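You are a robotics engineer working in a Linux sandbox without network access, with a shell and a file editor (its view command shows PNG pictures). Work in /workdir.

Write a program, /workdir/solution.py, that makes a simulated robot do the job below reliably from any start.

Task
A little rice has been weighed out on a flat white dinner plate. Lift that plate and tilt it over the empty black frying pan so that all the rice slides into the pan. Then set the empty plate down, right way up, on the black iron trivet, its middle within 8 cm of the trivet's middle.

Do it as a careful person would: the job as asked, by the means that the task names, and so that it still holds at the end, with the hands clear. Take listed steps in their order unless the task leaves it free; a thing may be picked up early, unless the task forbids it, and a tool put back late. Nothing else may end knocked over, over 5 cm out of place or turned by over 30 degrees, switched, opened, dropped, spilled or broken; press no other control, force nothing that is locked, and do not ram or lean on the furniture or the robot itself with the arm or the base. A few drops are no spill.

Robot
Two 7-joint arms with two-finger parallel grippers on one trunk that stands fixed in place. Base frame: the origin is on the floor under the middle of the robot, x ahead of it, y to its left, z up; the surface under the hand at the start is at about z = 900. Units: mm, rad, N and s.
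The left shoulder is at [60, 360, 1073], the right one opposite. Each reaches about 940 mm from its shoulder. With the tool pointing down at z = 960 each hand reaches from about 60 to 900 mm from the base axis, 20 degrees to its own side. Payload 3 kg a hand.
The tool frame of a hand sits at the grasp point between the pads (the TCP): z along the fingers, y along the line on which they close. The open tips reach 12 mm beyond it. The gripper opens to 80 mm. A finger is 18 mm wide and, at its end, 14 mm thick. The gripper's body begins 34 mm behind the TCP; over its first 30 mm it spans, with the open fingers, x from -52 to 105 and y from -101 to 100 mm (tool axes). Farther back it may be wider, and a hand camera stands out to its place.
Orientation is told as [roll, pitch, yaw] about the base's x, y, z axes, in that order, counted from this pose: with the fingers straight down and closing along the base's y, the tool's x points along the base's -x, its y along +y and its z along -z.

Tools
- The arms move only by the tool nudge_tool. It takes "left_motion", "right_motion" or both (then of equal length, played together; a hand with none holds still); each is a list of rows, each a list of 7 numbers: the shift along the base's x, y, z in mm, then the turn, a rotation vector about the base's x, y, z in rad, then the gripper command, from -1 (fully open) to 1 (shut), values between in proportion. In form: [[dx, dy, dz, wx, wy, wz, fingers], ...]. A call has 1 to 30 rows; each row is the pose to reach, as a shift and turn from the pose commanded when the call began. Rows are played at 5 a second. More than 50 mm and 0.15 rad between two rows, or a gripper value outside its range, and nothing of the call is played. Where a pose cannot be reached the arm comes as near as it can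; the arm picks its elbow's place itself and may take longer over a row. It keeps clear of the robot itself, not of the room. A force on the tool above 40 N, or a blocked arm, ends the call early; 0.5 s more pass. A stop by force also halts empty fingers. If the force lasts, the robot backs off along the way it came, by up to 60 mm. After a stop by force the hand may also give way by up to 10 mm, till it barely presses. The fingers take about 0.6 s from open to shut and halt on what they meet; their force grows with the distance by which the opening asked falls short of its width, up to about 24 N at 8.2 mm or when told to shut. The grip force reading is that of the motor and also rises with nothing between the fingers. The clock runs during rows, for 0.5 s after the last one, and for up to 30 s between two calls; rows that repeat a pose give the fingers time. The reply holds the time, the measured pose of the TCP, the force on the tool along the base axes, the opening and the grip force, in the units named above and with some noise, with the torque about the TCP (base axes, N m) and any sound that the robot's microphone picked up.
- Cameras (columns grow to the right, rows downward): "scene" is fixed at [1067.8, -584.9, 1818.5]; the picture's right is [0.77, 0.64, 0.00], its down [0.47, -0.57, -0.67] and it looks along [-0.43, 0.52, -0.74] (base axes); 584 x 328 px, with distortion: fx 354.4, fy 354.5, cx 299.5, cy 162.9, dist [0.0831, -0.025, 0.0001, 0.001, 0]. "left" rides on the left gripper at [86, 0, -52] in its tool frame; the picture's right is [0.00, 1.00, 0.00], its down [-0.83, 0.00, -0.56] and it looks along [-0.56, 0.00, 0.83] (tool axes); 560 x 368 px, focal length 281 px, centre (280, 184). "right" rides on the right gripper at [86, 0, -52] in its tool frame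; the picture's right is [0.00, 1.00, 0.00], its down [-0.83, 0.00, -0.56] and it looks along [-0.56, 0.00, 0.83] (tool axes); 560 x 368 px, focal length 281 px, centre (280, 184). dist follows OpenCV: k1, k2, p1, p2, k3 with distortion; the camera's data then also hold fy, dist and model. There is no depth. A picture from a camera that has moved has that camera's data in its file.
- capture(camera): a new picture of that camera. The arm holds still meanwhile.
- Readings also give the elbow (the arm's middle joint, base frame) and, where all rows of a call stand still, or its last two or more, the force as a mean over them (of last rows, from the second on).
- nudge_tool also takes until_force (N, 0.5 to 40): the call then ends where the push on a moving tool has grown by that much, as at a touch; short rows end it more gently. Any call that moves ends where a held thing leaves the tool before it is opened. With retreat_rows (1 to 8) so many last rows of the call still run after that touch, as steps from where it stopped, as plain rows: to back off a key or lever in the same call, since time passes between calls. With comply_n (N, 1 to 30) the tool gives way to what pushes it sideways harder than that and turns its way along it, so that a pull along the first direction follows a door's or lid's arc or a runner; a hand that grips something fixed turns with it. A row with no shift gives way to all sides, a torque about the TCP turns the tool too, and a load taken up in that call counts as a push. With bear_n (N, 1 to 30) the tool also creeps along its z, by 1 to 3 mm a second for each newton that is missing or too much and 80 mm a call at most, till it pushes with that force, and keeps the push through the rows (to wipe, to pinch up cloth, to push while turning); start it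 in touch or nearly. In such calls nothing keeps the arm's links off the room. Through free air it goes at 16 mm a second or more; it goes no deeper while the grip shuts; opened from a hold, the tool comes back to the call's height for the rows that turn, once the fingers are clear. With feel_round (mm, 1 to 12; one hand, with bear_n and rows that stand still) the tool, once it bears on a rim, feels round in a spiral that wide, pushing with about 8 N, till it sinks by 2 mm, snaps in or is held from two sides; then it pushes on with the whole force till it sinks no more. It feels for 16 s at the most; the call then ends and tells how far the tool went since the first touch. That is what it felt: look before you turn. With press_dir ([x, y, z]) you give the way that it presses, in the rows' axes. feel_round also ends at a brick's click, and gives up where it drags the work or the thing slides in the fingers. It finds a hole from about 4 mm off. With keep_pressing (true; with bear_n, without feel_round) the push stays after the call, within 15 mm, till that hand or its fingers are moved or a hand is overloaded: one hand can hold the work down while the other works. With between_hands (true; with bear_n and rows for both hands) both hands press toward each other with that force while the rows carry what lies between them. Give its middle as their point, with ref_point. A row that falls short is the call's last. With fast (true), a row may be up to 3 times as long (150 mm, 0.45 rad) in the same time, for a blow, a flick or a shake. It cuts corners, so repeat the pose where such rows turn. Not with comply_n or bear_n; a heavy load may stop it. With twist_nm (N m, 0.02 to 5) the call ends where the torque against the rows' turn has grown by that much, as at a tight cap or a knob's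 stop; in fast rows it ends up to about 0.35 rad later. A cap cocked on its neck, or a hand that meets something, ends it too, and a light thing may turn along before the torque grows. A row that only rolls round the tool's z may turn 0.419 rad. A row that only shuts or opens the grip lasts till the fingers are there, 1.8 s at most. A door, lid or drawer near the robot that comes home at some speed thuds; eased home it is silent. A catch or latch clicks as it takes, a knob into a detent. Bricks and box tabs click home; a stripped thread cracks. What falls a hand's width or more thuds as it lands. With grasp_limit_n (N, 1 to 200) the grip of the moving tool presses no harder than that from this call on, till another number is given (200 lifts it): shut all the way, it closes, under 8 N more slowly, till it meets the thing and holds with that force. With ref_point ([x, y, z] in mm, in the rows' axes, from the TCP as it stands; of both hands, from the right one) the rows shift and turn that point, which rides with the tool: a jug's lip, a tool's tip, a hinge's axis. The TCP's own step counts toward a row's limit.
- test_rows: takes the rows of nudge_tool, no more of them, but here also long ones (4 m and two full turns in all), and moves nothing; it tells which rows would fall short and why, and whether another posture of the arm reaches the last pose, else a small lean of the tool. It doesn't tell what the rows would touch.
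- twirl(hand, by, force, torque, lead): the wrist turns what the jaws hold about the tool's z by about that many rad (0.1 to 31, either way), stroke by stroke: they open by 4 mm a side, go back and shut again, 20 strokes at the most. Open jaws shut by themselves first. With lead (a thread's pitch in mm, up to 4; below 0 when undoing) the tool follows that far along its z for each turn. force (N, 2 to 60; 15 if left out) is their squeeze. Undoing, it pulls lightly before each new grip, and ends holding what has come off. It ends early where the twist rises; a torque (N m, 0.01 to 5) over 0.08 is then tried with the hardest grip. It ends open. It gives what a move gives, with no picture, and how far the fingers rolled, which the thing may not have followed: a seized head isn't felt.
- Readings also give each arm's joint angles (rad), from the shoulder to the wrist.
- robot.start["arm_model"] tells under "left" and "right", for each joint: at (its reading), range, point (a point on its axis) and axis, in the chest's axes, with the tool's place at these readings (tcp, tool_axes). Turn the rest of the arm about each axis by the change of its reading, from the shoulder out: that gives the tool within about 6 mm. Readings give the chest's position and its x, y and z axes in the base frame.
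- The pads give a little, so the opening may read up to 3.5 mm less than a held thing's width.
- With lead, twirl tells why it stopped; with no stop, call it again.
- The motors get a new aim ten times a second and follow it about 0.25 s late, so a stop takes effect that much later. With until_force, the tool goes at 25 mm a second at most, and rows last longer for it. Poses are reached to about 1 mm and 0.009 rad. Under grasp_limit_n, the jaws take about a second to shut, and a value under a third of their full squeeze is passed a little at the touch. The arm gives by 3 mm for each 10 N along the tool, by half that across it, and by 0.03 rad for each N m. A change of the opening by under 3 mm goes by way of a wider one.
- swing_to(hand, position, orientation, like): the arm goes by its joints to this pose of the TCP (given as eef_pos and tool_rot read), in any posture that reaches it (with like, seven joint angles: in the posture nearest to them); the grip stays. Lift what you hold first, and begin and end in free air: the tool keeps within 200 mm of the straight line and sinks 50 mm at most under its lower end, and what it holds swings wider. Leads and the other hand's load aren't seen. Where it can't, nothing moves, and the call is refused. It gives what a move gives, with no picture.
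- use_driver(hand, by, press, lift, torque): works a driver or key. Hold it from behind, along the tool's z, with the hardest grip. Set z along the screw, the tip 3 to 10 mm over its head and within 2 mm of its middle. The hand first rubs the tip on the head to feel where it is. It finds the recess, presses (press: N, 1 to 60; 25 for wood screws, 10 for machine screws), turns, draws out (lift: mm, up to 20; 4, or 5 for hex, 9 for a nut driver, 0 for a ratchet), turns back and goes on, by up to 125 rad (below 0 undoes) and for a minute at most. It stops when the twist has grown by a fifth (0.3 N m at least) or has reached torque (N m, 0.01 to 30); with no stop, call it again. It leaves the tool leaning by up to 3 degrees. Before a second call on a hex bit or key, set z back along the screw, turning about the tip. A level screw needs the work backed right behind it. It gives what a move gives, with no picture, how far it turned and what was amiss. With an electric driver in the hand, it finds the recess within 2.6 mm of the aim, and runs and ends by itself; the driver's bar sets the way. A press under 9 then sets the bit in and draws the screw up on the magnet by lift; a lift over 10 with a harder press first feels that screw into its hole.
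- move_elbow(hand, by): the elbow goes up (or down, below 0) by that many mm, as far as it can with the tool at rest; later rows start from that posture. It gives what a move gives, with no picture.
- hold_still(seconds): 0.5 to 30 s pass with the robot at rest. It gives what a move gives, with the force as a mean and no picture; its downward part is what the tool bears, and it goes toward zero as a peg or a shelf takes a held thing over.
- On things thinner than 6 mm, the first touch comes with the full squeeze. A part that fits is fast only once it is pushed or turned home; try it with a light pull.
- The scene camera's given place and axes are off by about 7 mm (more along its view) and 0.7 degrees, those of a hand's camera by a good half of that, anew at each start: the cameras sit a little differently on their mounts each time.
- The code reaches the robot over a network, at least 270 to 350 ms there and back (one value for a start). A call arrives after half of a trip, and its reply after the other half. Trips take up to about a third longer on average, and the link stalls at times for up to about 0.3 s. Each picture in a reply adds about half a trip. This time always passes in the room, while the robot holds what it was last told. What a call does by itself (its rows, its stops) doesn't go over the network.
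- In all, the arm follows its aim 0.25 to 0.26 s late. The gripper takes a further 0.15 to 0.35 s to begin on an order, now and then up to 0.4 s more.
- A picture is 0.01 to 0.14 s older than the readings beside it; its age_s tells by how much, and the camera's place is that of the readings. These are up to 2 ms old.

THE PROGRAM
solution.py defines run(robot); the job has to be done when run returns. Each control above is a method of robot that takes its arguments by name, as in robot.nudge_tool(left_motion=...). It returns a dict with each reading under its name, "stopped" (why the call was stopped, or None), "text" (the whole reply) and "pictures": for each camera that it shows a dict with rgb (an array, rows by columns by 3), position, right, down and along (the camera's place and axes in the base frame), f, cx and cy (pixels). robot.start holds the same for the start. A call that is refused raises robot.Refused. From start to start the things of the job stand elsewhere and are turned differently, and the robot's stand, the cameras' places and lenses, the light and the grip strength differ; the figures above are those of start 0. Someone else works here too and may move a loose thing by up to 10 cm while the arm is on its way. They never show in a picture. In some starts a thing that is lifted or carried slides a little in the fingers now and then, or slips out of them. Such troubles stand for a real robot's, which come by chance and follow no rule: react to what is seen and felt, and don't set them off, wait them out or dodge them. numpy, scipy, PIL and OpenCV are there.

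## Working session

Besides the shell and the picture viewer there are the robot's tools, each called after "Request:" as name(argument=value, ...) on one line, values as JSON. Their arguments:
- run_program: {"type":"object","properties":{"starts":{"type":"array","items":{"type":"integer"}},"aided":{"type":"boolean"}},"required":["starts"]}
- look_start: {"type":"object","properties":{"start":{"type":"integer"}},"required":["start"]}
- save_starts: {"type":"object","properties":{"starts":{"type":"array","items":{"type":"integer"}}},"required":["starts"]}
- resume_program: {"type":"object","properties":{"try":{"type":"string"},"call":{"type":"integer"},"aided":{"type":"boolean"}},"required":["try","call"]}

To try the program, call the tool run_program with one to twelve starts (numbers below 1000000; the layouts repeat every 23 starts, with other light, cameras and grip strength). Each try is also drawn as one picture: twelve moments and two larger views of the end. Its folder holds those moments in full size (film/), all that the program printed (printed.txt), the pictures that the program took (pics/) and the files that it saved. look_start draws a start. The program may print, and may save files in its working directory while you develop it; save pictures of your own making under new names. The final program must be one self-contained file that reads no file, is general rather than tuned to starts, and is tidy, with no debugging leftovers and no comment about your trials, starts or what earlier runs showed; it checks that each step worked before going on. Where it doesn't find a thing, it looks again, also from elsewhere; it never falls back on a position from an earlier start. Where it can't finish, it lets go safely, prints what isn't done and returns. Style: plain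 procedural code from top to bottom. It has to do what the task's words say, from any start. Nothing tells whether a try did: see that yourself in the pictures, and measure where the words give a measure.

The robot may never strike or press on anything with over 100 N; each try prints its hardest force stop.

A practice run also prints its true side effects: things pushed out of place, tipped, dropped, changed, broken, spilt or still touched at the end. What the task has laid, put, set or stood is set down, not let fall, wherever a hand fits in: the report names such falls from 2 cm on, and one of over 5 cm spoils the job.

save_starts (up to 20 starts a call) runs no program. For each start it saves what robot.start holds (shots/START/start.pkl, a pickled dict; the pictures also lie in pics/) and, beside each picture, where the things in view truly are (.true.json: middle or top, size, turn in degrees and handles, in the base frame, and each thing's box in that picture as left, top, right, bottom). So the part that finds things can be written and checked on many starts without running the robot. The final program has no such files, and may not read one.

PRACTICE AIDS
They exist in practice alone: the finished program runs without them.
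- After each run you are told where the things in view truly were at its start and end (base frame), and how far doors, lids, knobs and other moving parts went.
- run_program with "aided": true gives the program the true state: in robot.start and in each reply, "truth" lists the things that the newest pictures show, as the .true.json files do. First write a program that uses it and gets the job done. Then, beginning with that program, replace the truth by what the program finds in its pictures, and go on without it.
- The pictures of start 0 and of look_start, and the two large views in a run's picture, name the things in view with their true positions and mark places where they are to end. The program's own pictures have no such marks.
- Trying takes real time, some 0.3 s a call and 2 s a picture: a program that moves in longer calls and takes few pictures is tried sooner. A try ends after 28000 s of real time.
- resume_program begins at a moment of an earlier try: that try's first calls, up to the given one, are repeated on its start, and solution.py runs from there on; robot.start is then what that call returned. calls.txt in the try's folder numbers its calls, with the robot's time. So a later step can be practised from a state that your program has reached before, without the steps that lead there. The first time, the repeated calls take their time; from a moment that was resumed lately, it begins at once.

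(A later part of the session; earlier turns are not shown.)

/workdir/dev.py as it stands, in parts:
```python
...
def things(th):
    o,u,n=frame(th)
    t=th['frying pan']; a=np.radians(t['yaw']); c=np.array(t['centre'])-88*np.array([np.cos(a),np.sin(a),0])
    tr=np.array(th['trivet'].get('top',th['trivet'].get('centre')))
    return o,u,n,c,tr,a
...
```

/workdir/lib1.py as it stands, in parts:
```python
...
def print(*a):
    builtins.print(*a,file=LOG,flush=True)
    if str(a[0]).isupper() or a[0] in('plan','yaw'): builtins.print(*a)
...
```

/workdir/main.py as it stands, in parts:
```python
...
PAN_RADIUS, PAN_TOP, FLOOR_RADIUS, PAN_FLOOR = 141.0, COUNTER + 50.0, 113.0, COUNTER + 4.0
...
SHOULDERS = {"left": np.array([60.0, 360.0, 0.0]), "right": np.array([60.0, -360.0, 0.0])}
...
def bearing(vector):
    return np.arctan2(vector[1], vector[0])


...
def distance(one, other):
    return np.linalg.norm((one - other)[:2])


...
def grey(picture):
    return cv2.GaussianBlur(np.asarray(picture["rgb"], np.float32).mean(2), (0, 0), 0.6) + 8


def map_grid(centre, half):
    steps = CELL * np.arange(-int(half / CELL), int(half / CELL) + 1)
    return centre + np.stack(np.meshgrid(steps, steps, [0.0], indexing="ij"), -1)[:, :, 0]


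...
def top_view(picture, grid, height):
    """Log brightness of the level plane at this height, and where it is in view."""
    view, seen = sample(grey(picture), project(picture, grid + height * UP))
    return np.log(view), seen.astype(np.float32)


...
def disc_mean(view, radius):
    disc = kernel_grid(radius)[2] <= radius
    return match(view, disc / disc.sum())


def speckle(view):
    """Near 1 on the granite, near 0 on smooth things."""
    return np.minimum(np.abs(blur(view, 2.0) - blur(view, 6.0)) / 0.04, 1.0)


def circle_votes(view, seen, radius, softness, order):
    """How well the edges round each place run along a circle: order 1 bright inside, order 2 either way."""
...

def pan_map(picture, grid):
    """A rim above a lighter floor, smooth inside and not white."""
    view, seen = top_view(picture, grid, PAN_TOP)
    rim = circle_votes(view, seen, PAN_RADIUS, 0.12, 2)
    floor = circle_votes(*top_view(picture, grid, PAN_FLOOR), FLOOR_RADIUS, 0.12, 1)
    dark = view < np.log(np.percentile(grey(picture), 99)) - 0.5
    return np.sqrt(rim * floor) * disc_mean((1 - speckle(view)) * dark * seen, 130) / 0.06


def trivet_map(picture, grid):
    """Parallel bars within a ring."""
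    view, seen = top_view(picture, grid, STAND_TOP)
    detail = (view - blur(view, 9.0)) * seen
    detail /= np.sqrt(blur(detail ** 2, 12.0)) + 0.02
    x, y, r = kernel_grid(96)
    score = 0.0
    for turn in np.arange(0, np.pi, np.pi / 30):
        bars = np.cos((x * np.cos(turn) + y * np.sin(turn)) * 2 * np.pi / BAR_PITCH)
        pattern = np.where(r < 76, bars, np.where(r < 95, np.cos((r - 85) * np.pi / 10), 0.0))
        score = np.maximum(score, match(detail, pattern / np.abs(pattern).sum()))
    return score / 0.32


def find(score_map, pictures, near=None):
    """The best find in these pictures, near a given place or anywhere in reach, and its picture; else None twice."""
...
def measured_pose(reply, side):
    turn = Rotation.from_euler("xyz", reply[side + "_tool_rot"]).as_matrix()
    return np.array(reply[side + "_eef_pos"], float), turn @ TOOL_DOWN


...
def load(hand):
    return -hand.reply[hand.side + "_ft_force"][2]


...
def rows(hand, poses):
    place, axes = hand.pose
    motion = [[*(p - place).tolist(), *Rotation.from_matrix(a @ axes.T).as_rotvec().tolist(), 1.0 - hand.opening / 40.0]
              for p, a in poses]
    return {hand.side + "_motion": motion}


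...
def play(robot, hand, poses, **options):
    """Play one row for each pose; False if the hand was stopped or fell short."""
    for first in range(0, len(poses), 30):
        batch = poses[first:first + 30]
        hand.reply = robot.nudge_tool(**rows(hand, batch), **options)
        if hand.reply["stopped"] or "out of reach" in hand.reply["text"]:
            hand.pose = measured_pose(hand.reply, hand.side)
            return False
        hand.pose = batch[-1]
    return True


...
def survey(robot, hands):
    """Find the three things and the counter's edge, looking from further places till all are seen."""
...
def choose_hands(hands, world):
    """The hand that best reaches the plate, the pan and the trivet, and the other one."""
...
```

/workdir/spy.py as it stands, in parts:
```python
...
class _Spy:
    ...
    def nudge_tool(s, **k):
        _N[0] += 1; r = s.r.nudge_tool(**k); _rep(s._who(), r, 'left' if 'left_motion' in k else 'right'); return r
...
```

View /workdir/m1.png

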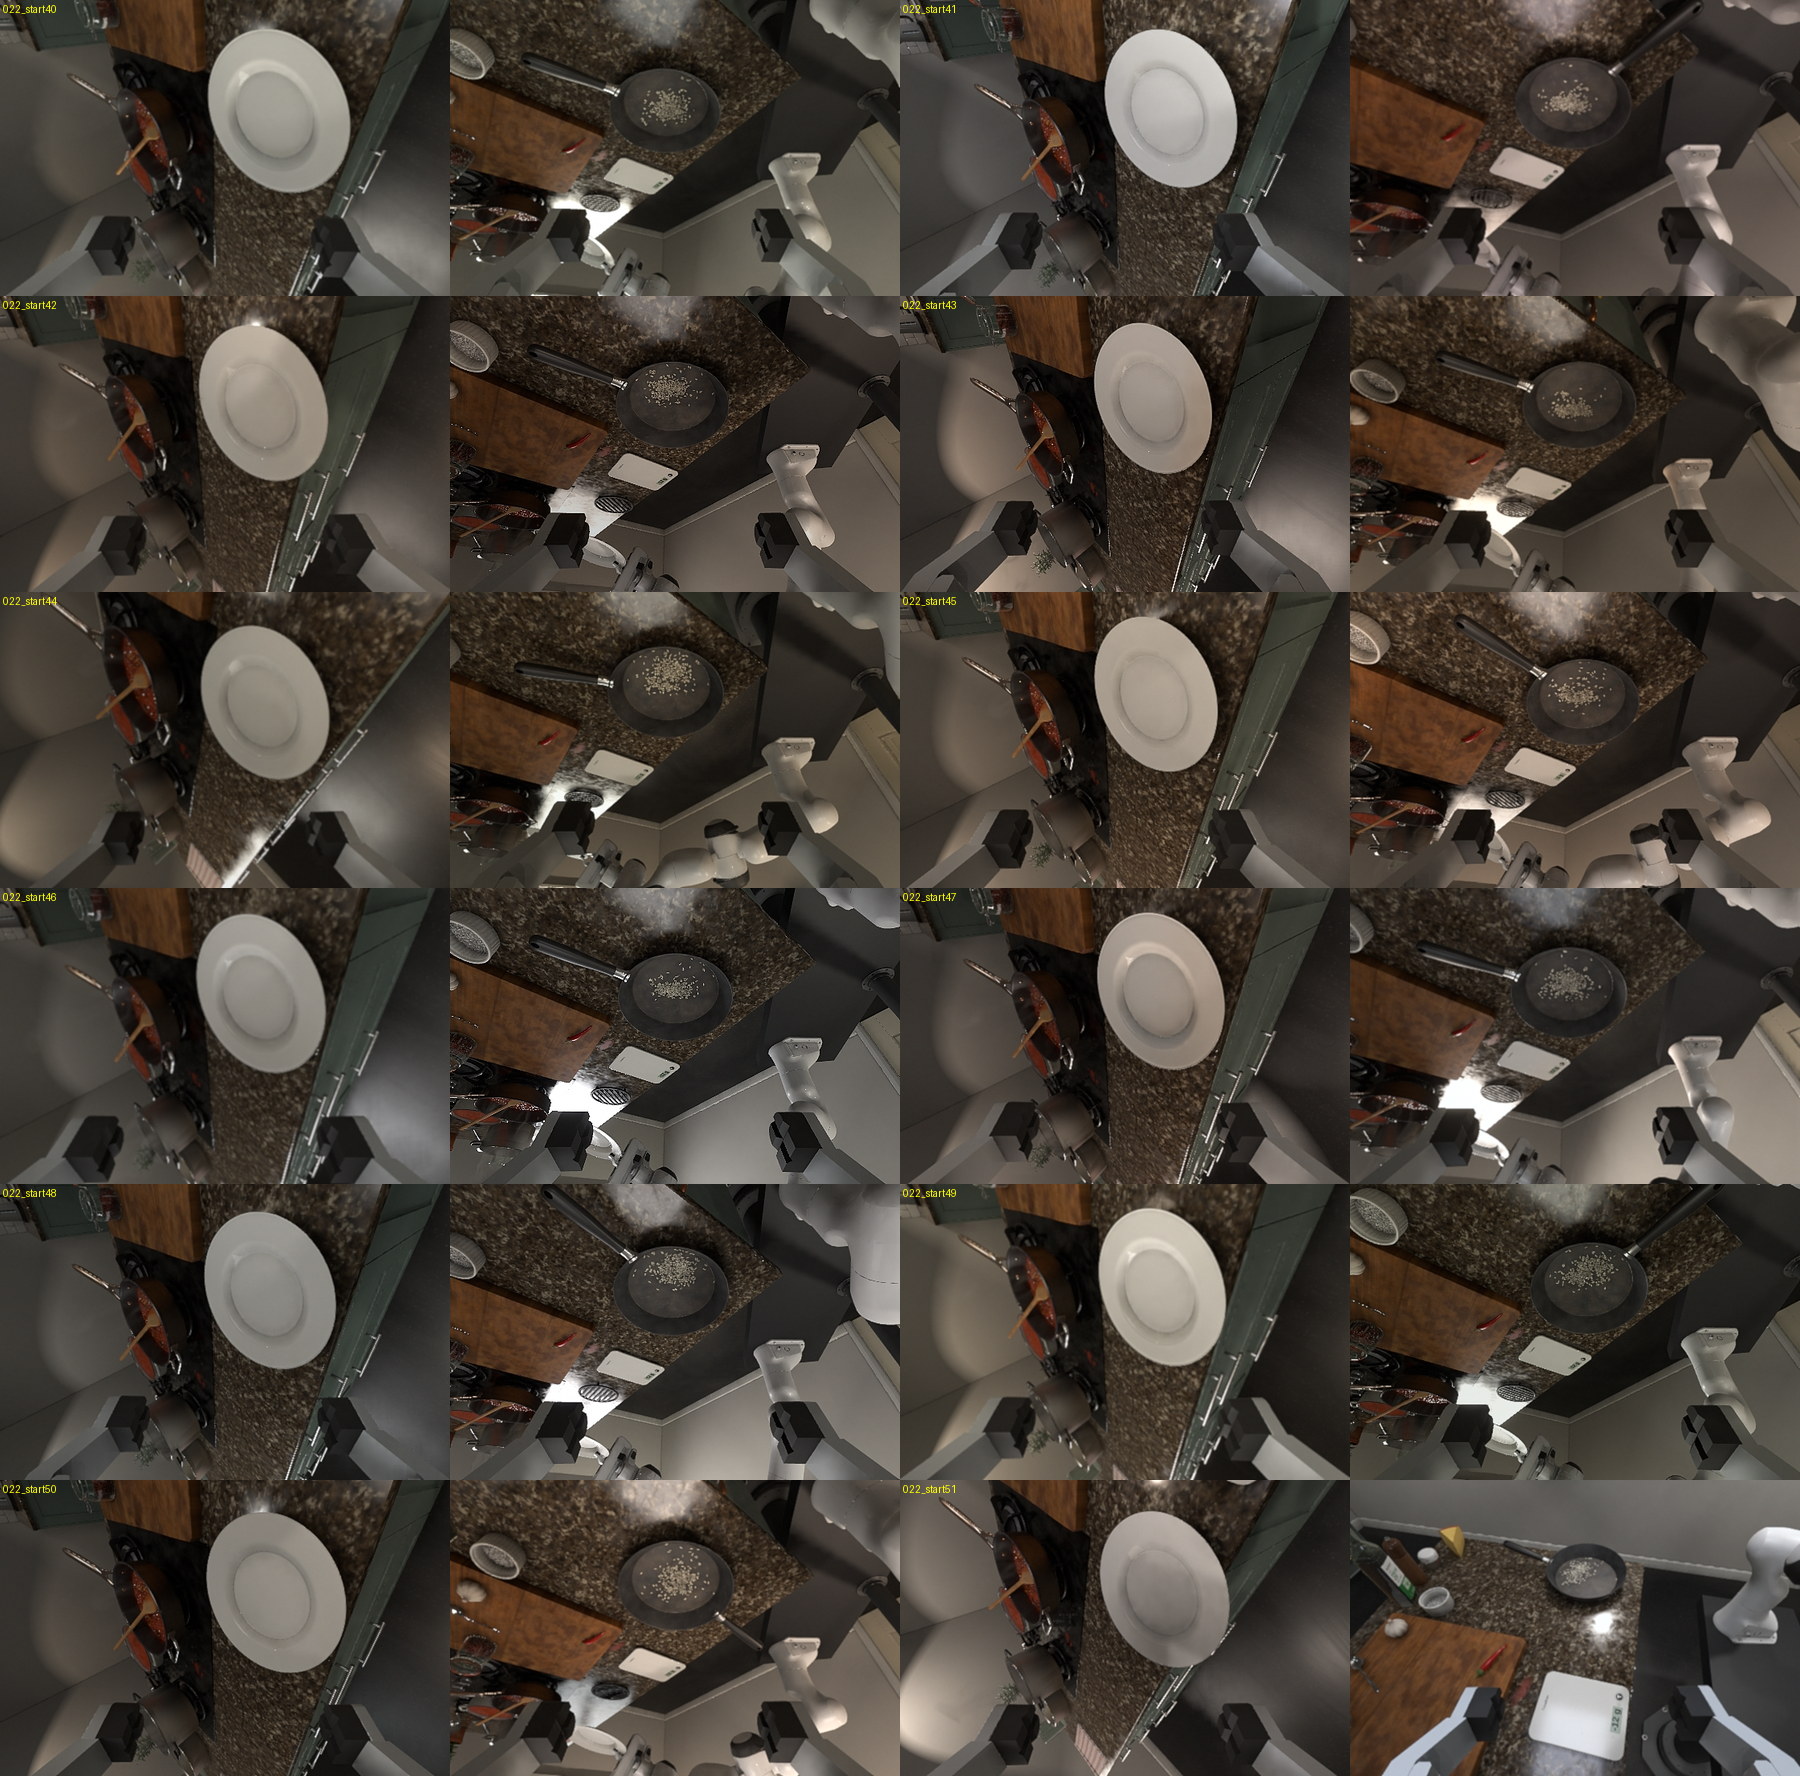

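```bash
cd /workdir && python3 t6.py 'runs/022_start44/rice*.pkl' 'runs/022_start51/rice*.pkl'; grep -h "find pan_map" runs/022_start40/log.txt runs/022_start44/log.txt; echo; grep -h "find trivet" runs/022_*/log.txt | cut -c1-150
```

```text
runs/022_start44/rice_036_right.pkl True 0.14 4 2 cos0.69 [-1. -2. 10.]
runs/022_start44/rice_041_right.pkl False 0.04 0 0 cos0.71 [-1. -3. 10.]
runs/022_start51/rice_031_left.pkl False 0.02 0 0 cos0.42 [ 1. -1. 10.]
      find pan_map ['0', '0', '0'] (array([ 492., -225.]), None) err[-23.8  -6.2]
      find pan_map ['019_right'] (array([ 531., -219.]), '019_right') err[15.2 -0.2]
      find pan_map ['026_right'] (array([ 513., -210.]), '026_right') err[-2.8  8.8]
      find pan_map ['031_right'] (array([ 513., -210.]), '031_right') err[-2.8  8.8]
      find pan_map ['0', '0', '0'] (array([ 447., -180.]), None) err[-20.6  21.7]
      find pan_map ['019_right'] None 
      find pan_map ['024_right'] None 
      find pan_map ['025_left', '026_scene'] (array([ 471., -204.]), '026_scene') err[ 3.4 -2.3]
      find pan_map ['029_right'] None 
      find pan_map ['030_left', '031_scene'] (array([ 471., -204.]), '031_scene') err[ 3.4 -2.3]

      find trivet_map ['0', '0', '0'] (array([909., 258.]), None) err[-15. -17.]
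      find trivet_map ['037_right', '038_scene'] (array([930., 276.]), '038_scene') err[6. 1.]
      find trivet_map ['042_left', '043_right', '044_scene'] (array([930., 276.]), '044_scene') err[6. 1.]
      find trivet_map ['0', '0', '0'] (array([912., 276.]), None) err[2. 4.]
      find trivet_map ['030_right', '031_scene'] (array([912., 270.]), '031_scene') err[ 2. -2.]
      find trivet_map ['035_left', '036_right', '037_scene'] (array([912., 276.]), '035_left') err[2. 4.]
      find trivet_map ['0', '0', '0'] (array([852., 372.]), None) err[-6.  6.]
      find trivet_map ['030_right', '031_scene'] (array([852., 369.]), '031_scene') err[-6.  3.]
      find trivet_map ['035_left', '036_right', '037_scene'] (array([855., 354.]), '036_right') err[ -3. -12.]
      find trivet_map ['0', '0', '0'] (array([855., 300.]), None) err[-11.  -1.]
      find trivet_map ['033_right', '034_scene'] (array([870., 288.]), '034_scene') err[  4. -13.]
      find trivet_map ['038_left', '039_right', '040_scene'] (array([873., 291.]), '038_left') err[  7. -10.]
      find trivet_map ['0', '0', '0'] (array([978., 378.]), None) err[-6. 22.]
      find trivet_map ['042_right', '043_scene'] (array([999., 354.]), '043_scene') err[15. -2.]
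      find trivet_map ['048_left', '049_right', '050_scene'] (array([993., 360.]), '048_left') err[9. 4.]
      find trivet_map ['0', '0', '0'] (array([957., 348.]), None) err[ 2. -1.]
      find trivet_map ['030_right', '031_scene'] (array([954., 342.]), '031_scene') err[-1. -7.]
      find trivet_map ['035_left', '036_right', '037_scene'] (array([963., 336.]), '036_right') err[  8. -13.]
      find trivet_map ['0', '0', '0'] (array([867., 339.]), None) err[-3. -8.]
      find trivet_map ['030_right', '031_scene'] (array([861., 339.]), '031_scene') err[-9. -8.]
      find trivet_map ['035_left', '036_right', '037_scene'] (array([861., 339.]), '037_scene') err[-9. -8.]
      find trivet_map ['0', '0', '0'] (array([903., 309.]), None) err[-4. -3.]
      find trivet_map ['031_right', '032_scene'] (array([909., 306.]), '032_scene') err[ 2. -6.]
      find trivet_map ['036_left', '037_right', '038_scene'] (array([909., 306.]), '038_scene') err[ 2. -6.]
      find trivet_map ['0', '0', '0'] (array([861., 321.]), None) err[-7.  8.]
      find trivet_map ['030_right', '031_scene'] (array([870., 315.]), '031_scene') err[2. 2.]
      find trivet_map ['035_left', '036_right', '037_scene'] (array([852., 306.]), '036_right') err[-16.  -7.]
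      find trivet_map ['0', '0', '0'] (array([894., 393.]), None) err[-6.  3.]
      find trivet_map ['030_right', '031_scene'] (array([891., 381.]), '031_scene') err[-9. -9.]
      find trivet_map ['035_left', '036_right', '037_scene'] (array([894., 384.]), '036_right') err[-6. -6.]
      find trivet_map ['0', '0', '0'] (array([909., 330.]), None) err[ 4. -1.]
      find trivet_map ['033_right', '034_scene'] (array([903., 333.]), '034_scene') err[-2.  2.]
      find trivet_map ['038_left', '039_right', '040_scene'] (array([903., 333.]), '038_left') err[-2.  2.]
      find trivet_map ['0', '0', '0'] (array([552., 426.]), None) err[20.  0.]
      find trivet_map ['032_left', '033_scene'] (array([531., 423.]), '033_scene') err[-1. -3.]
      find trivet_map ['038_right', '039_left', '040_scene'] (array([531., 423.]), '040_scene') err[-1. -3.]
```

View /workdir/m0.png

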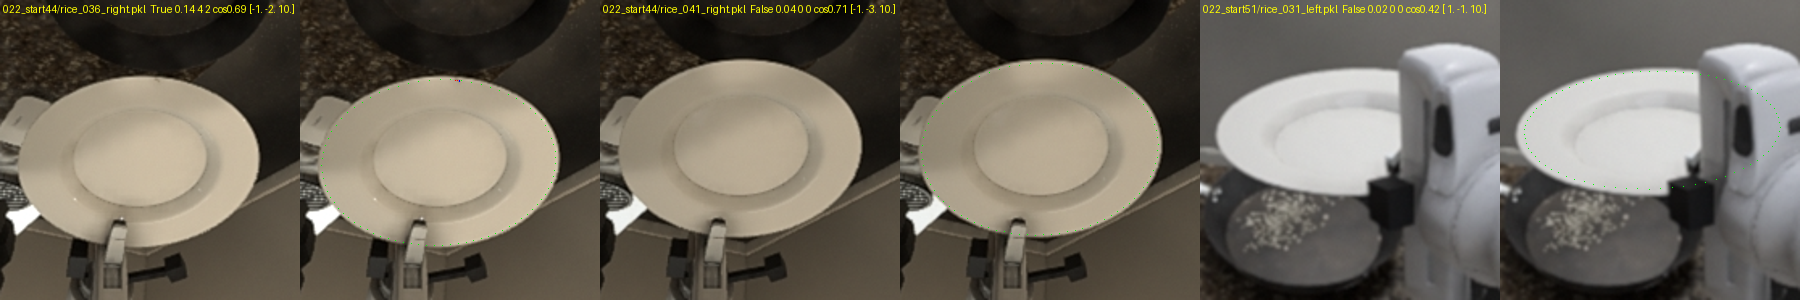

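```bash
cd /workdir && cat > t13.py <<'E'
import sys,glob,pickle,re,importlib,numpy as np,dev
import main
from main import *
from PIL import Image
from multiprocessing import Pool
def truepan(d):
    for l in open(d+'/log.txt'):
        m=re.search(r"find pan_map .*array\(\[ *(-?[\d.]+), *(-?[\d.]+)\]\).*err\[ *(-?[\d.]+) +(-?[\d.]+) *\]",l)
        if m: return np.array([float(m[1])-float(m[3]),float(m[2])-float(m[4]),0])
def job(d):
    c=truepan(d); out=[]
    for f in sorted(glob.glob(d+'/held_*.pkl'))[:3]:
        p,_=pickle.load(open(f,'rb')); g=map_grid(c,290); s=pan_map(p,g); r=np.linalg.norm(g-c,axis=-1)
        out.append(f'{s[r<25].max():.2f}/{s[(r>45)&(r<240)].max():.2f}')
    return d,out
if __name__=='__main__':
    with Pool(8) as P:
        for d,o in P.map(job,sum([sorted(glob.glob(g)) for g in sys.argv[1:]],[])): print(d[5:],*o)
E
python3 t13.py 'runs/019_*' 'runs/020_*' 'runs/022_*'; python3 - <<'E'
import pickle,glob
from PIL import Image
fs=sorted(glob.glob('/workdir/runs/022_start44/held_*.pkl'))[:3]
W=Image.new('RGB',(560*3,368))
for k,f in enumerate(fs): W.paste(Image.fromarray(pickle.load(open(f,'rb'))[0]['rgb']),(560*k,0))
W.save('/workdir/m0.png')
E
```

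```text
019_start11 2.30/0.59 2.67/0.62 1.65/0.61
019_start12 1.28/0.76 1.29/0.71 1.21/0.82
019_start17 2.31/0.76 2.63/0.75 2.05/0.63
019_start23 1.16/0.68 1.36/0.63 1.46/0.63
019_start24 1.96/0.85 2.21/0.88 2.10/0.77
019_start25 1.30/0.71 1.40/0.70 1.54/0.73
019_start26 1.70/0.66 1.95/0.75 2.06/0.67
019_start27 1.81/0.72 1.92/0.70 2.24/0.72
020_start28 3.39/0.84 0.99/0.82 0.01/0.41
020_start30 2.57/0.68 2.60/0.69 2.63/0.71
020_start31 1.39/0.55 1.39/0.55 1.48/0.55
020_start32 1.83/0.70 2.01/0.60 1.95/0.74
020_start33 1.82/0.78 2.36/0.69 2.05/0.58
020_start34 2.53/0.79 2.69/0.83 1.57/0.44
020_start35 1.69/0.74 1.86/0.69 2.16/0.68
020_start36 1.73/0.69 1.64/0.69 2.08/0.66
020_start37 2.03/0.56 2.47/0.61 2.21/0.67
022_start40 1.07/0.57 1.19/0.59 1.26/0.58
022_start41 1.97/0.61 2.12/0.66 1.30/0.65
022_start42 1.55/0.57 1.58/0.58 1.53/0.56
022_start43 1.60/0.66 1.69/0.68 1.66/0.65
022_start44 0.86/0.70 0.74/0.75 0.77/0.80
022_start45 1.58/0.74 2.34/0.71 1.38/0.53
022_start46 1.81/0.65 2.25/0.68 2.30/0.59
022_start47 1.62/0.77 1.58/0.77 1.57/0.64
022_start48 2.06/0.57 1.95/0.63 2.30/0.68
022_start49 2.14/0.65 2.13/0.67 2.17/0.54
022_start50 1.84/0.67 1.85/0.68 2.10/0.69
022_start51 2.78/0.74 0.87/0.61 0.03/0.37
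```

View /workdir/m0.png

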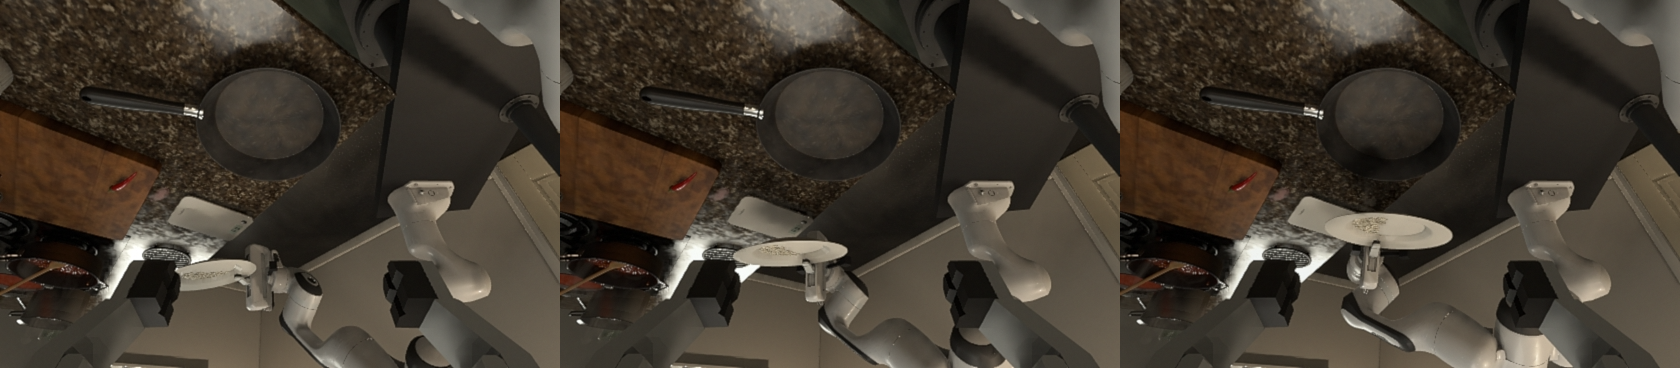

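```bash
cd /workdir && cat > t14.py <<'E'
from t13 import *
tiles=[]
for d in ['runs/022_start44','runs/022_start40','runs/019_start23','runs/019_start12','runs/019_start11']:
    c=truepan(d); p,_=pickle.load(open(sorted(glob.glob(d+'/held_*.pkl'))[1],'rb')); g=map_grid(c,290); r=np.linalg.norm(g-c,axis=-1)
    view,seen=top_view(p,g,PAN_TOP); rim=circle_votes(view,seen,PAN_RADIUS,0.12,2); v2,s2=top_view(p,g,PAN_FLOOR); floor=circle_votes(v2,s2,FLOOR_RADIUS,0.12,1)
    dark=view<np.log(np.percentile(grey(p),99))-0.5; sm=disc_mean((1-speckle(view))*dark*seen,130)
    def pk(m): 
        k=np.unravel_index((m*(r<30)).argmax(),m.shape); return f'{m[k]:.3f}@{(g[k]-c)[:2]}'
    print(d,pk(rim),pk(floor),pk(sm))
    n=lambda a,lo,hi:((a-lo)/(hi-lo)).clip(0,1)*255
    tiles.append(np.hstack([n(view,3,4.8),n(rim,0,.25),n(floor,0,.25),n(speckle(view),0,1),n(sm,0,1),n(pan_map(p,g),0,2)]))
Image.fromarray(np.vstack(tiles).astype(np.uint8)).resize((1500,1250)).save('m0.png')
E
python3 t14.py
```

```text
runs/022_start44 0.142@[12.  0.] 0.336@[21. 12.] 0.529@[18. 15.]
runs/022_start40 0.139@[18.  0.] 0.395@[6. 6.] 0.578@[3. 9.]
runs/019_start23 0.126@[-6. -6.] 0.415@[-3.  6.] 0.578@[3. 9.]
runs/019_start12 0.094@[12.  0.] 0.401@[6. 9.] 0.546@[ 9. 12.]
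runs/019_start11 0.205@[6. 6.] 0.374@[6. 3.] 0.582@[6. 6.]
```

View /workdir/m0.png

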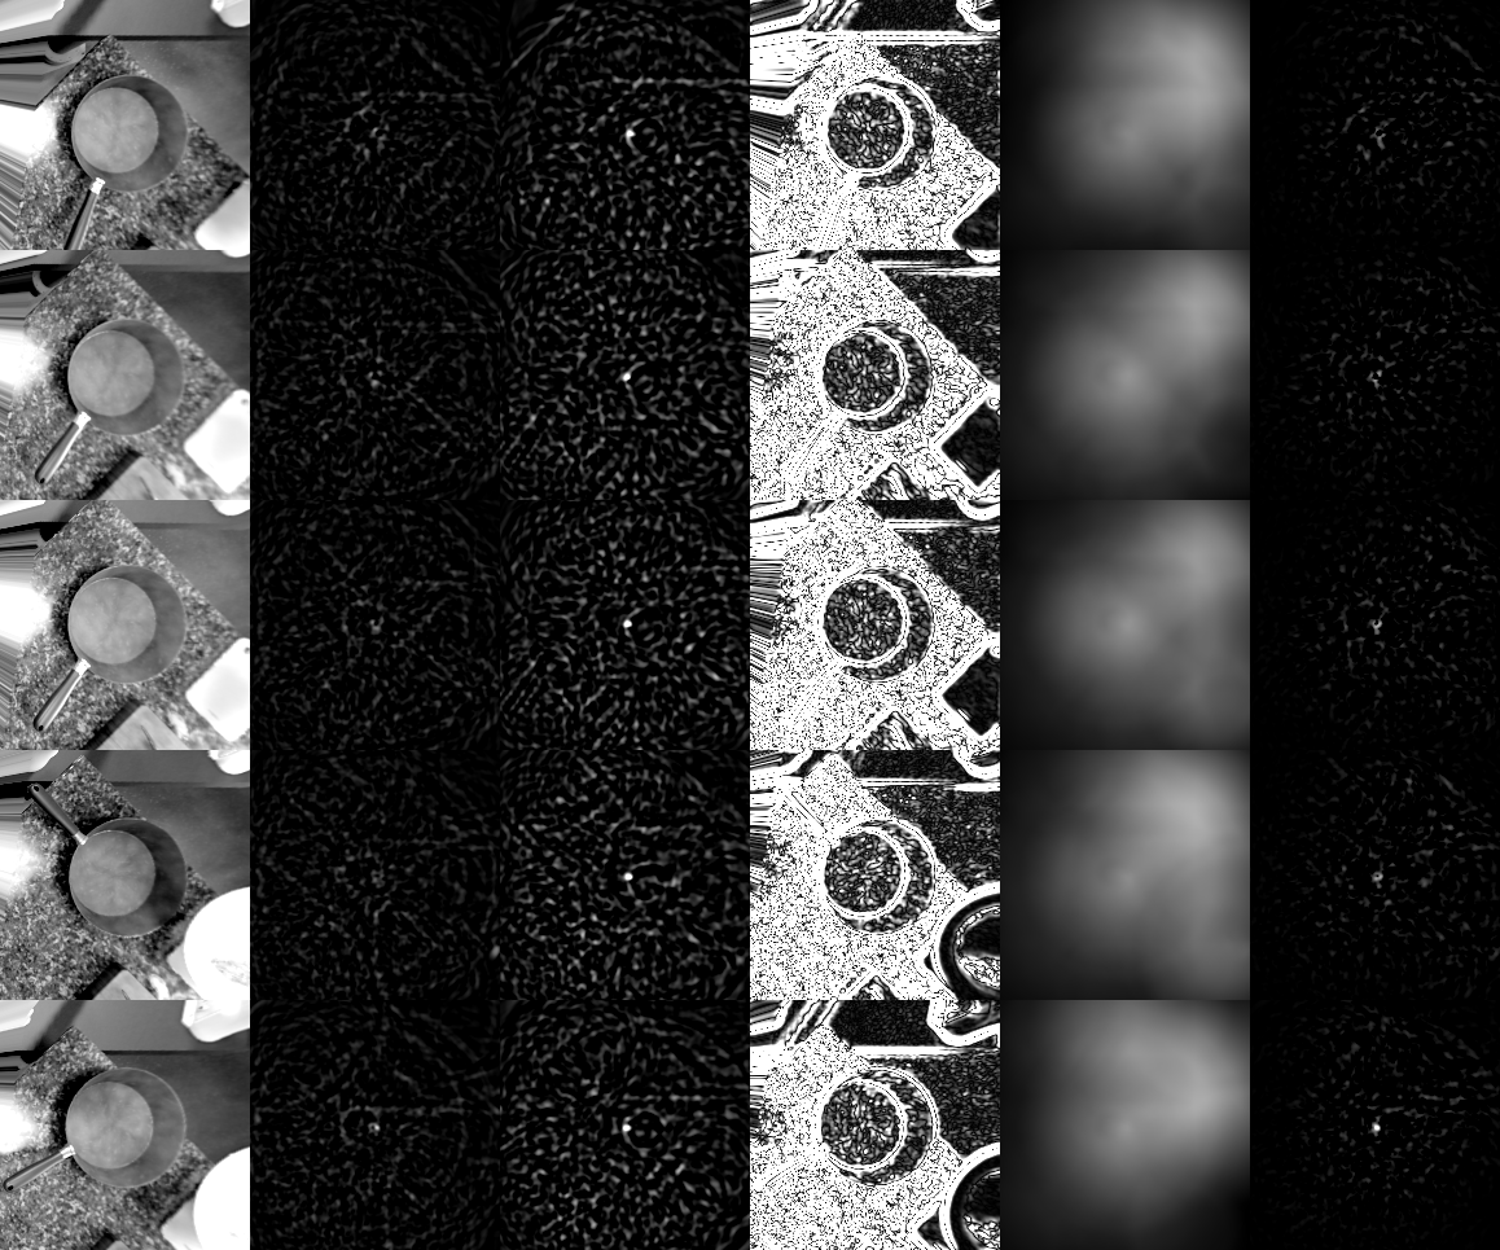

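```bash
cd /workdir && cat > t15.py <<'E'
from t13 import *
def parts(p,g):
    view,seen=top_view(p,g,PAN_TOP); v2,s2=top_view(p,g,PAN_FLOOR)
    rim=circle_votes(view,seen,PAN_RADIUS,0.12,2); floor=circle_votes(v2,s2,FLOOR_RADIUS,0.12,1)
    dark=view<np.log(np.percentile(grey(p),99))-0.5; sm=disc_mean((1-speckle(view))*dark*seen,130)
    sf=disc_mean((1-speckle(v2))*dark*s2,95)
    dl=cv2.dilate(rim,np.ones((5,5)))
    return {'A':np.sqrt(rim*floor)*sm,'B':np.sqrt(dl*floor)*sm,'C':floor*np.sqrt(dl)*sm,'D':floor*sm,'E':floor*np.sqrt(dl)*sf,'F':floor*np.sqrt(rim+.05)*sm,'G':floor*np.sqrt(dl)*sm*sf,'H':(floor+rim)*sm,'I':(floor+dl)*sm}
def job2(a):
    kind,k=a; res=[]
    if kind=='start':
        s,th=dev.load(k); c=dev.things(th)[3]*[1,1,0]; c0=np.array([600.,0,0]); g=map_grid(c0,800); area=np.linalg.norm(g-c0,axis=-1)<650
        pics=[(n,p) for n,p in s['pictures'].items()]
    else:
        c=truepan(k); g=map_grid(c,390); area=np.linalg.norm(g-c,axis=-1)<240
        pics=[('watch',pickle.load(open(f,'rb'))[0]) for f in sorted(glob.glob(k+'/held_*.pkl'))[:3]]
        if 'start28' in k or 'start51' in k: pics=pics[:1]
    r=np.linalg.norm(g-c,axis=-1)
    for n,p in pics:
        res.append((k,n,{v:(m[r<35].max(),m[area&(r>55)].max()) for v,m in parts(p,g).items()}))
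    return res
if __name__=='__main__':
    jobs=[('start',k) for k in range(40)]+[('run',d) for g in('runs/019_*','runs/020_*','runs/022_*') for d in sorted(glob.glob(g))]
    with Pool(8) as P: R=sum(P.map(job2,jobs),[])
    pickle.dump(R,open('t15.pkl','wb'))
    for v in R[0][2]:
        F=max(r[2][v][1] for r in R if r[1]!='watch'); 
        best=sorted(max(r[2][v][0] for r in R if r[0]==k) for k in range(40)); sc=sorted(r[2][v][0] for r in R if r[1]=='scene')
        w=sorted(r[2][v][0] for r in R if r[1]=='watch'); Fw=max(r[2][v][1] for r in R if r[1]=='watch')
        print(v,f'false {F:.4f}; best/start',np.round(np.array(best[:4])/F,2),'scene',np.round(np.array(sc)[[0,1,2,20]]/F,2),f'| watch false {Fw/F:.2f} true',np.round(np.array(w)[[0,1,2,3,40]]/F,2))
E
python3 t15.py
```

```text
A false 0.0721; best/start [0.83 1.33 1.35 1.38] scene [0.75 1.33 1.35 1.94] | watch false 0.86 true [0.69 0.71 0.75 0.89 1.53]
B false 0.0803; best/start [1.26 1.45 1.47 1.54] scene [0.88 1.45 1.47 1.84] | watch false 1.11 true [1.06 1.09 1.09 1.1  1.62]
C false 0.0365; best/start [1.58 1.7  1.73 1.84] scene [1.03 1.58 1.7  2.29] | watch false 0.87 true [1.31 1.32 1.44 1.45 2.22]
D false 0.1420; best/start [1.1  1.12 1.15 1.19] scene [1.1  1.12 1.15 1.46] | watch false 0.82 true [1.08 1.09 1.13 1.15 1.6 ]
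E false 0.0382; best/start [1.44 1.92 2.   2.04] scene [1.41 1.44 1.92 2.66] | watch false 0.81 true [1.64 1.7  1.87 1.89 2.65]
F false 0.0434; best/start [1.07 1.37 1.5  1.52] scene [1.   1.37 1.5  1.92] | watch false 0.70 true [0.8  0.9  0.91 1.12 1.9 ]
G false 0.0221; best/start [1.78 2.06 2.18 2.24] scene [1.37 1.78 2.18 2.84] | watch false 0.96 true [1.49 1.5  1.51 1.56 2.66]
H false 0.1603; best/start [1.29 1.35 1.43 1.49] scene [1.21 1.35 1.43 1.82] | watch false 0.83 true [0.96 1.09 1.1  1.24 1.7 ]
I false 0.1723; best/start [1.46 1.47 1.49 1.53] scene [1.19 1.46 1.49 1.83] | watch false 1.05 true [1.18 1.22 1.22 1.27 1.77]
```

```bash
cd /workdir && python3 - <<'E'
s=open('main.py').read()
old=s[s.index('def pan_map'):s.index('def trivet_map')]
new='''def pan_map(picture, grid):
    """A smooth floor, lighter than the wall round it but not white, under a rim."""
    rim = cv2.dilate(circle_votes(*top_view(picture, grid, PAN_TOP), PAN_RADIUS, 0.12, 2), np.ones((5, 5)))
    view, seen = top_view(picture, grid, PAN_FLOOR)
    floor = circle_votes(view, seen, FLOOR_RADIUS, 0.12, 1)
    dark = view < np.log(np.percentile(grey(picture), 99)) - 0.5
    return floor * np.sqrt(rim) * disc_mean((1 - speckle(view)) * dark * seen, 95) / 0.038


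'''
open('main.py','w').write(s.replace(old,new))
E
cat > t16.py <<'E'
from t13 import *
import main_021 as old
def job3(d):
    c=truepan(d); out=[]
    for f in sorted(glob.glob(d+'/held_*.pkl'))[:3]:
        p,_=pickle.load(open(f,'rb'))
        out.append([ (lambda q: np.full(2,np.nan) if q is None else (q-c)[:2])(m.find(m.pan_map,[p],c+[5,5,0])[0]) for m in (old,main)])
    return d,np.array(out)
def job4(k):
    s,th=dev.load(k); c=dev.things(th)[3]*[1,1,0]; pics=list(s['pictures'].values())
    return [(lambda q: np.nan if q is None else distance(q,c))(m.find(m.pan_map,pics)[0]) for m in (old,main)]
if __name__=='__main__':
    with Pool(8) as P:
        R=P.map(job3,[d for g in('runs/019_*','runs/020_*','runs/022_*') for d in sorted(glob.glob(g))]); S=np.array(P.map(job4,range(40)))
    E=np.concatenate([r[1] for r in R]); 
    for j in (0,1): n=np.linalg.norm(E[:,j],axis=1); print('miss',np.isnan(n).sum(),'mean',np.nanmean(E[:,j],0).round(1),'sd',np.nanstd(E[:,j],0).round(1),'top',np.sort(n[~np.isnan(n)])[-8:].round())
    print(np.sort(S,0)[-5:].round().T, S.mean(0))
E
python3 t16.py
```

```text
miss 7 mean [ 2.  -0.3] sd [6.3 6.6] top [15. 16. 16. 16. 16. 16. 17. 19.]
miss 4 mean [1.4 1.6] sd [6.3 5.7] top [12. 13. 14. 14. 14. 19. 19. 22.]
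[[26. 28. 30. 31. nan]
 [23. 29. 30. 30. 31.]] [        nan 13.83950033]
```

Request:
save_starts(starts=[200,201,202,203,204,205,206,207,208,209,210,211,212,213,214,215,216,217,218,219])

```text
shots/200: start.pkl, pics/000_scene.true.json, pics/000_right.true.json, pics/000_left.true.json
shots/201: start.pkl, pics/000_scene.true.json, pics/000_right.true.json, pics/000_left.true.json
shots/202: start.pkl, pics/000_scene.true.json, pics/000_right.true.json, pics/000_left.true.json
shots/203: start.pkl, pics/000_scene.true.json, pics/000_right.true.json, pics/000_left.true.json
shots/204: start.pkl, pics/000_scene.true.json, pics/000_right.true.json, pics/000_left.true.json
shots/205: start.pkl, pics/000_scene.true.json, pics/000_right.true.json, pics/000_left.true.json
shots/206: start.pkl, pics/000_scene.true.json, pics/000_right.true.json, pics/000_left.true.json
shots/207: start.pkl, pics/000_scene.true.json, pics/000_right.true.json, pics/000_left.true.json
shots/208: start.pkl, pics/000_scene.true.json, pics/000_right.true.json, pics/000_left.true.json
shots/209: start.pkl, pics/000_scene.true.json, pics/000_right.true.json, pics/000_left.true.json
shots/210: start.pkl, pics/000_scene.true.json, pics/000_right.true.json, pics/000_left.true.json
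shots/211: start.pkl, pics/000_scene.true.json, pics/000_right.true.json, pics/000_left.true.json
shots/212: start.pkl, pics/000_scene.true.json, pics/000_right.true.json, pics/000_left.true.json
shots/213: start.pkl, pics/000_scene.true.json, pics/000_right.true.json, pics/000_left.true.json
shots/214: start.pkl, pics/000_scene.true.json, pics/000_right.true.json, pics/000_left.true.json
shots/215: start.pkl, pics/000_scene.true.json, pics/000_right.true.json, pics/000_left.true.json
shots/216: start.pkl, pics/000_scene.true.json, pics/000_right.true.json, pics/000_left.true.json
shots/217: start.pkl, pics/000_scene.true.json, pics/000_right.true.json, pics/000_left.true.json
shots/218: start.pkl, pics/000_scene.true.json, pics/000_right.true.json, pics/000_left.true.json
shots/219: start.pkl, pics/000_scene.true.json, pics/000_right.true.json, pics/000_left.true.json
```

Request:
save_starts(starts=[220,221,222,223,224,225,226,227,228,229,230,231,232,233,234,235,236,237,238,239])

```text
shots/220: start.pkl, pics/000_scene.true.json, pics/000_right.true.json, pics/000_left.true.json
shots/221: start.pkl, pics/000_scene.true.json, pics/000_right.true.json, pics/000_left.true.json
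shots/222: start.pkl, pics/000_scene.true.json, pics/000_right.true.json, pics/000_left.true.json
shots/223: start.pkl, pics/000_scene.true.json, pics/000_right.true.json, pics/000_left.true.json
shots/224: start.pkl, pics/000_scene.true.json, pics/000_right.true.json, pics/000_left.true.json
shots/225: start.pkl, pics/000_scene.true.json, pics/000_right.true.json, pics/000_left.true.json
shots/226: start.pkl, pics/000_scene.true.json, pics/000_right.true.json, pics/000_left.true.json
shots/227: start.pkl, pics/000_scene.true.json, pics/000_right.true.json, pics/000_left.true.json
shots/228: start.pkl, pics/000_scene.true.json, pics/000_right.true.json, pics/000_left.true.json
shots/229: start.pkl, pics/000_scene.true.json, pics/000_right.true.json, pics/000_left.true.json
shots/230: start.pkl, pics/000_scene.true.json, pics/000_right.true.json, pics/000_left.true.json
shots/231: start.pkl, pics/000_scene.true.json, pics/000_right.true.json, pics/000_left.true.json
shots/232: start.pkl, pics/000_scene.true.json, pics/000_right.true.json, pics/000_left.true.json
shots/233: start.pkl, pics/000_scene.true.json, pics/000_right.true.json, pics/000_left.true.json
shots/234: start.pkl, pics/000_scene.true.json, pics/000_right.true.json, pics/000_left.true.json
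shots/235: start.pkl, pics/000_scene.true.json, pics/000_right.true.json, pics/000_left.true.json
shots/236: start.pkl, pics/000_scene.true.json, pics/000_right.true.json, pics/000_left.true.json
shots/237: start.pkl, pics/000_scene.true.json, pics/000_right.true.json, pics/000_left.true.json
shots/238: start.pkl, pics/000_scene.true.json, pics/000_right.true.json, pics/000_left.true.json
shots/239: start.pkl, pics/000_scene.true.json, pics/000_right.true.json, pics/000_left.true.json
```

```bash
cd /workdir && cat > t17.py <<'E'
from t13 import *
import time
class R:
    class Refused(Exception): pass
    def __init__(s,st): s.start=st
    def swing_to(s,**k): raise s.Refused()
def job5(k):
    s,th=dev.load(k); o,u,n,c,tr,a=dev.things(th); pics=list(s['pictures'].values())
    c0=np.array([600.,0,0]); g=map_grid(c0,800); area=np.linalg.norm(g-c0,axis=-1)<650; out=[]
    for m,t in((plate_map,o),(pan_map,c),(trivet_map,tr)):
        S=np.max([m(p,g) for p in pics],0); r=np.linalg.norm((g-t)[...,:2],axis=-1)
        out+=[S[r<45].max(),S[area&(r>70)].max()]
    hands={side:SimpleNamespace(side=side,pose=measured_pose(s,side),opening=80,reply=s) for side in SHOULDERS}
    t0=time.process_time()
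    try:
        w=survey(R(s),hands); out+=[distance(w.plate,o),distance(w.pan,c),distance(w.trivet,tr),abs(np.degrees(w.azimuth-bearing(n))),choose_hands(hands,w)[0].side=='right',time.process_time()-t0]
    except Unfinished as e: print(k,e); out+=[np.nan]*6
    return out
if __name__=='__main__':
    ks=list(range(200,240))
    with Pool(8) as P: A=np.array(P.map(job5,ks),float)
    np.set_printoptions(precision=2,suppress=True,linewidth=160)
    for j,nm in enumerate('plate_true plate_false pan_true pan_false triv_true triv_false e_plate e_pan e_triv e_az right time'.split()):
        o=np.argsort(A[:,j]); o=o[:4] if 'true' in nm else o[::-1][:4]
        print(nm,A[o,j],[ks[i] for i in o])
E
python3 t17.py
```

```text
plate_true [2.43 2.49 2.74 2.77] [221, 222, 212, 233]
plate_false [0.83 0.82 0.82 0.8 ] [226, 219, 238, 231]
pan_true [1.41 1.47 1.82 1.87] [222, 204, 221, 218]
pan_false [1.2  1.12 0.98 0.95] [222, 209, 227, 229]
triv_true [1.99 2.07 2.09 2.15] [239, 206, 229, 212]
triv_false [1.5  1.45 1.4  1.4 ] [201, 225, 235, 204]
e_plate [27.73 22.14 18.68 16.55] [225, 230, 216, 232]
e_pan [46.02 31.72 31.11 30.29] [227, 237, 204, 225]
e_triv [19.7  16.49 15.3  14.14] [235, 229, 226, 209]
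e_az [1.34 1.14 1.08 1.04] [204, 229, 210, 209]
right [1. 1. 0. 0.] [235, 212, 237, 239]
time [5.17 5.09 5.06 5.05] [226, 220, 217, 224]
```

```bash
cd /workdir && python3 - <<'E'
s=open('main.py').read()
s=s.replace('''        hand.reply = robot.nudge_tool(**rows(hand, batch), **options)
        if hand.reply["stopped"]''','''        try:
            hand.reply = robot.nudge_tool(**rows(hand, batch), **options)
        except robot.Refused:
            return False
        if hand.reply["stopped"]''').replace('False if the hand was stopped or fell short."""','False if the rows were refused, or the hand was stopped or fell short."""')
open('main.py','w').write(s)
E
awk 'length>120{print FILENAME": "FNR": "length": "$0}' main.py
python3 - <<'E'
import ast,re
src=open('/workdir/main.py').read(); t=ast.parse(src)
names=[n.id for a in t.body if isinstance(a,ast.Assign) for x in a.targets for n in ast.walk(x) if isinstance(n,ast.Name)]+[a.name for a in t.body if isinstance(a,(ast.FunctionDef,ast.ClassDef))]
print([n for n in names if len(re.findall(r'\b'+n+r'\b',src))<2])
for f in t.body:
    if isinstance(f,ast.FunctionDef):
        used={n.id for n in ast.walk(f) if isinstance(n,ast.Name) and isinstance(n.ctx,ast.Load)}
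        st={n.id for n in ast.walk(f) if isinstance(n,ast.Name) and isinstance(n.ctx,ast.Store)}|{a.arg for a in f.args.args}
        if st-used-{'_'}: print(f.name,st-used-{'_'})
E
```

```text
main.py: 341: 123:         hand.reply = robot.swing_to(hand=hand.side, position=pose[0].tolist(), orientation=orientation.tolist(), **options)
main.py: 383: 131:     times = np.cumsum([0] + [max(np.linalg.norm(b[0] - a[0]) / speed, Rotation.from_matrix(b[1] @ a[1].T).magnitude() / spin, 1e-6)
main.py: 425: 121:         missing = [name for name, found in (("plate", plate), ("pan", pan), ("trivet", trivet), ("counter's edge", edge))
main.py: 538: 122:     deep = world.plate - (PLATE_RADIUS - PALM - 6) * world.inward + (world.rim_top - 9.3) * UP, edgewise(world.azimuth, 3)
main.py: 561: 124:     if move(robot, hand, [shifted(hand.pose, 40 * UP), over_grip(150, LEVEL_PITCH), over_grip(90, LEVEL_PITCH)], speed=130):
main.py: 610: 125:     reach = heading(azimuth) * (FAR_LIP * np.cos(tilt) + 6 * np.sin(tilt)) + UP * (6 * np.cos(tilt) - FAR_LIP * np.sin(tilt))
main.py: 616: 126:     return [(hanging[0] + end * 24 * heading(azimuth), edgewise(azimuth, pitch - end * 4.2)) for end in (strength, -strength)]
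main.py: 681: 121:     return [(grip + ahead * heading(azimuth) + height * UP, edgewise(azimuth, pitch)) for ahead, height, pitch in stages]
main.py: 769: 122:         print(f"Not done: {'' if poured else 'pouring the rice and '}setting the plate on the trivet, because {trouble}.")
[]
```

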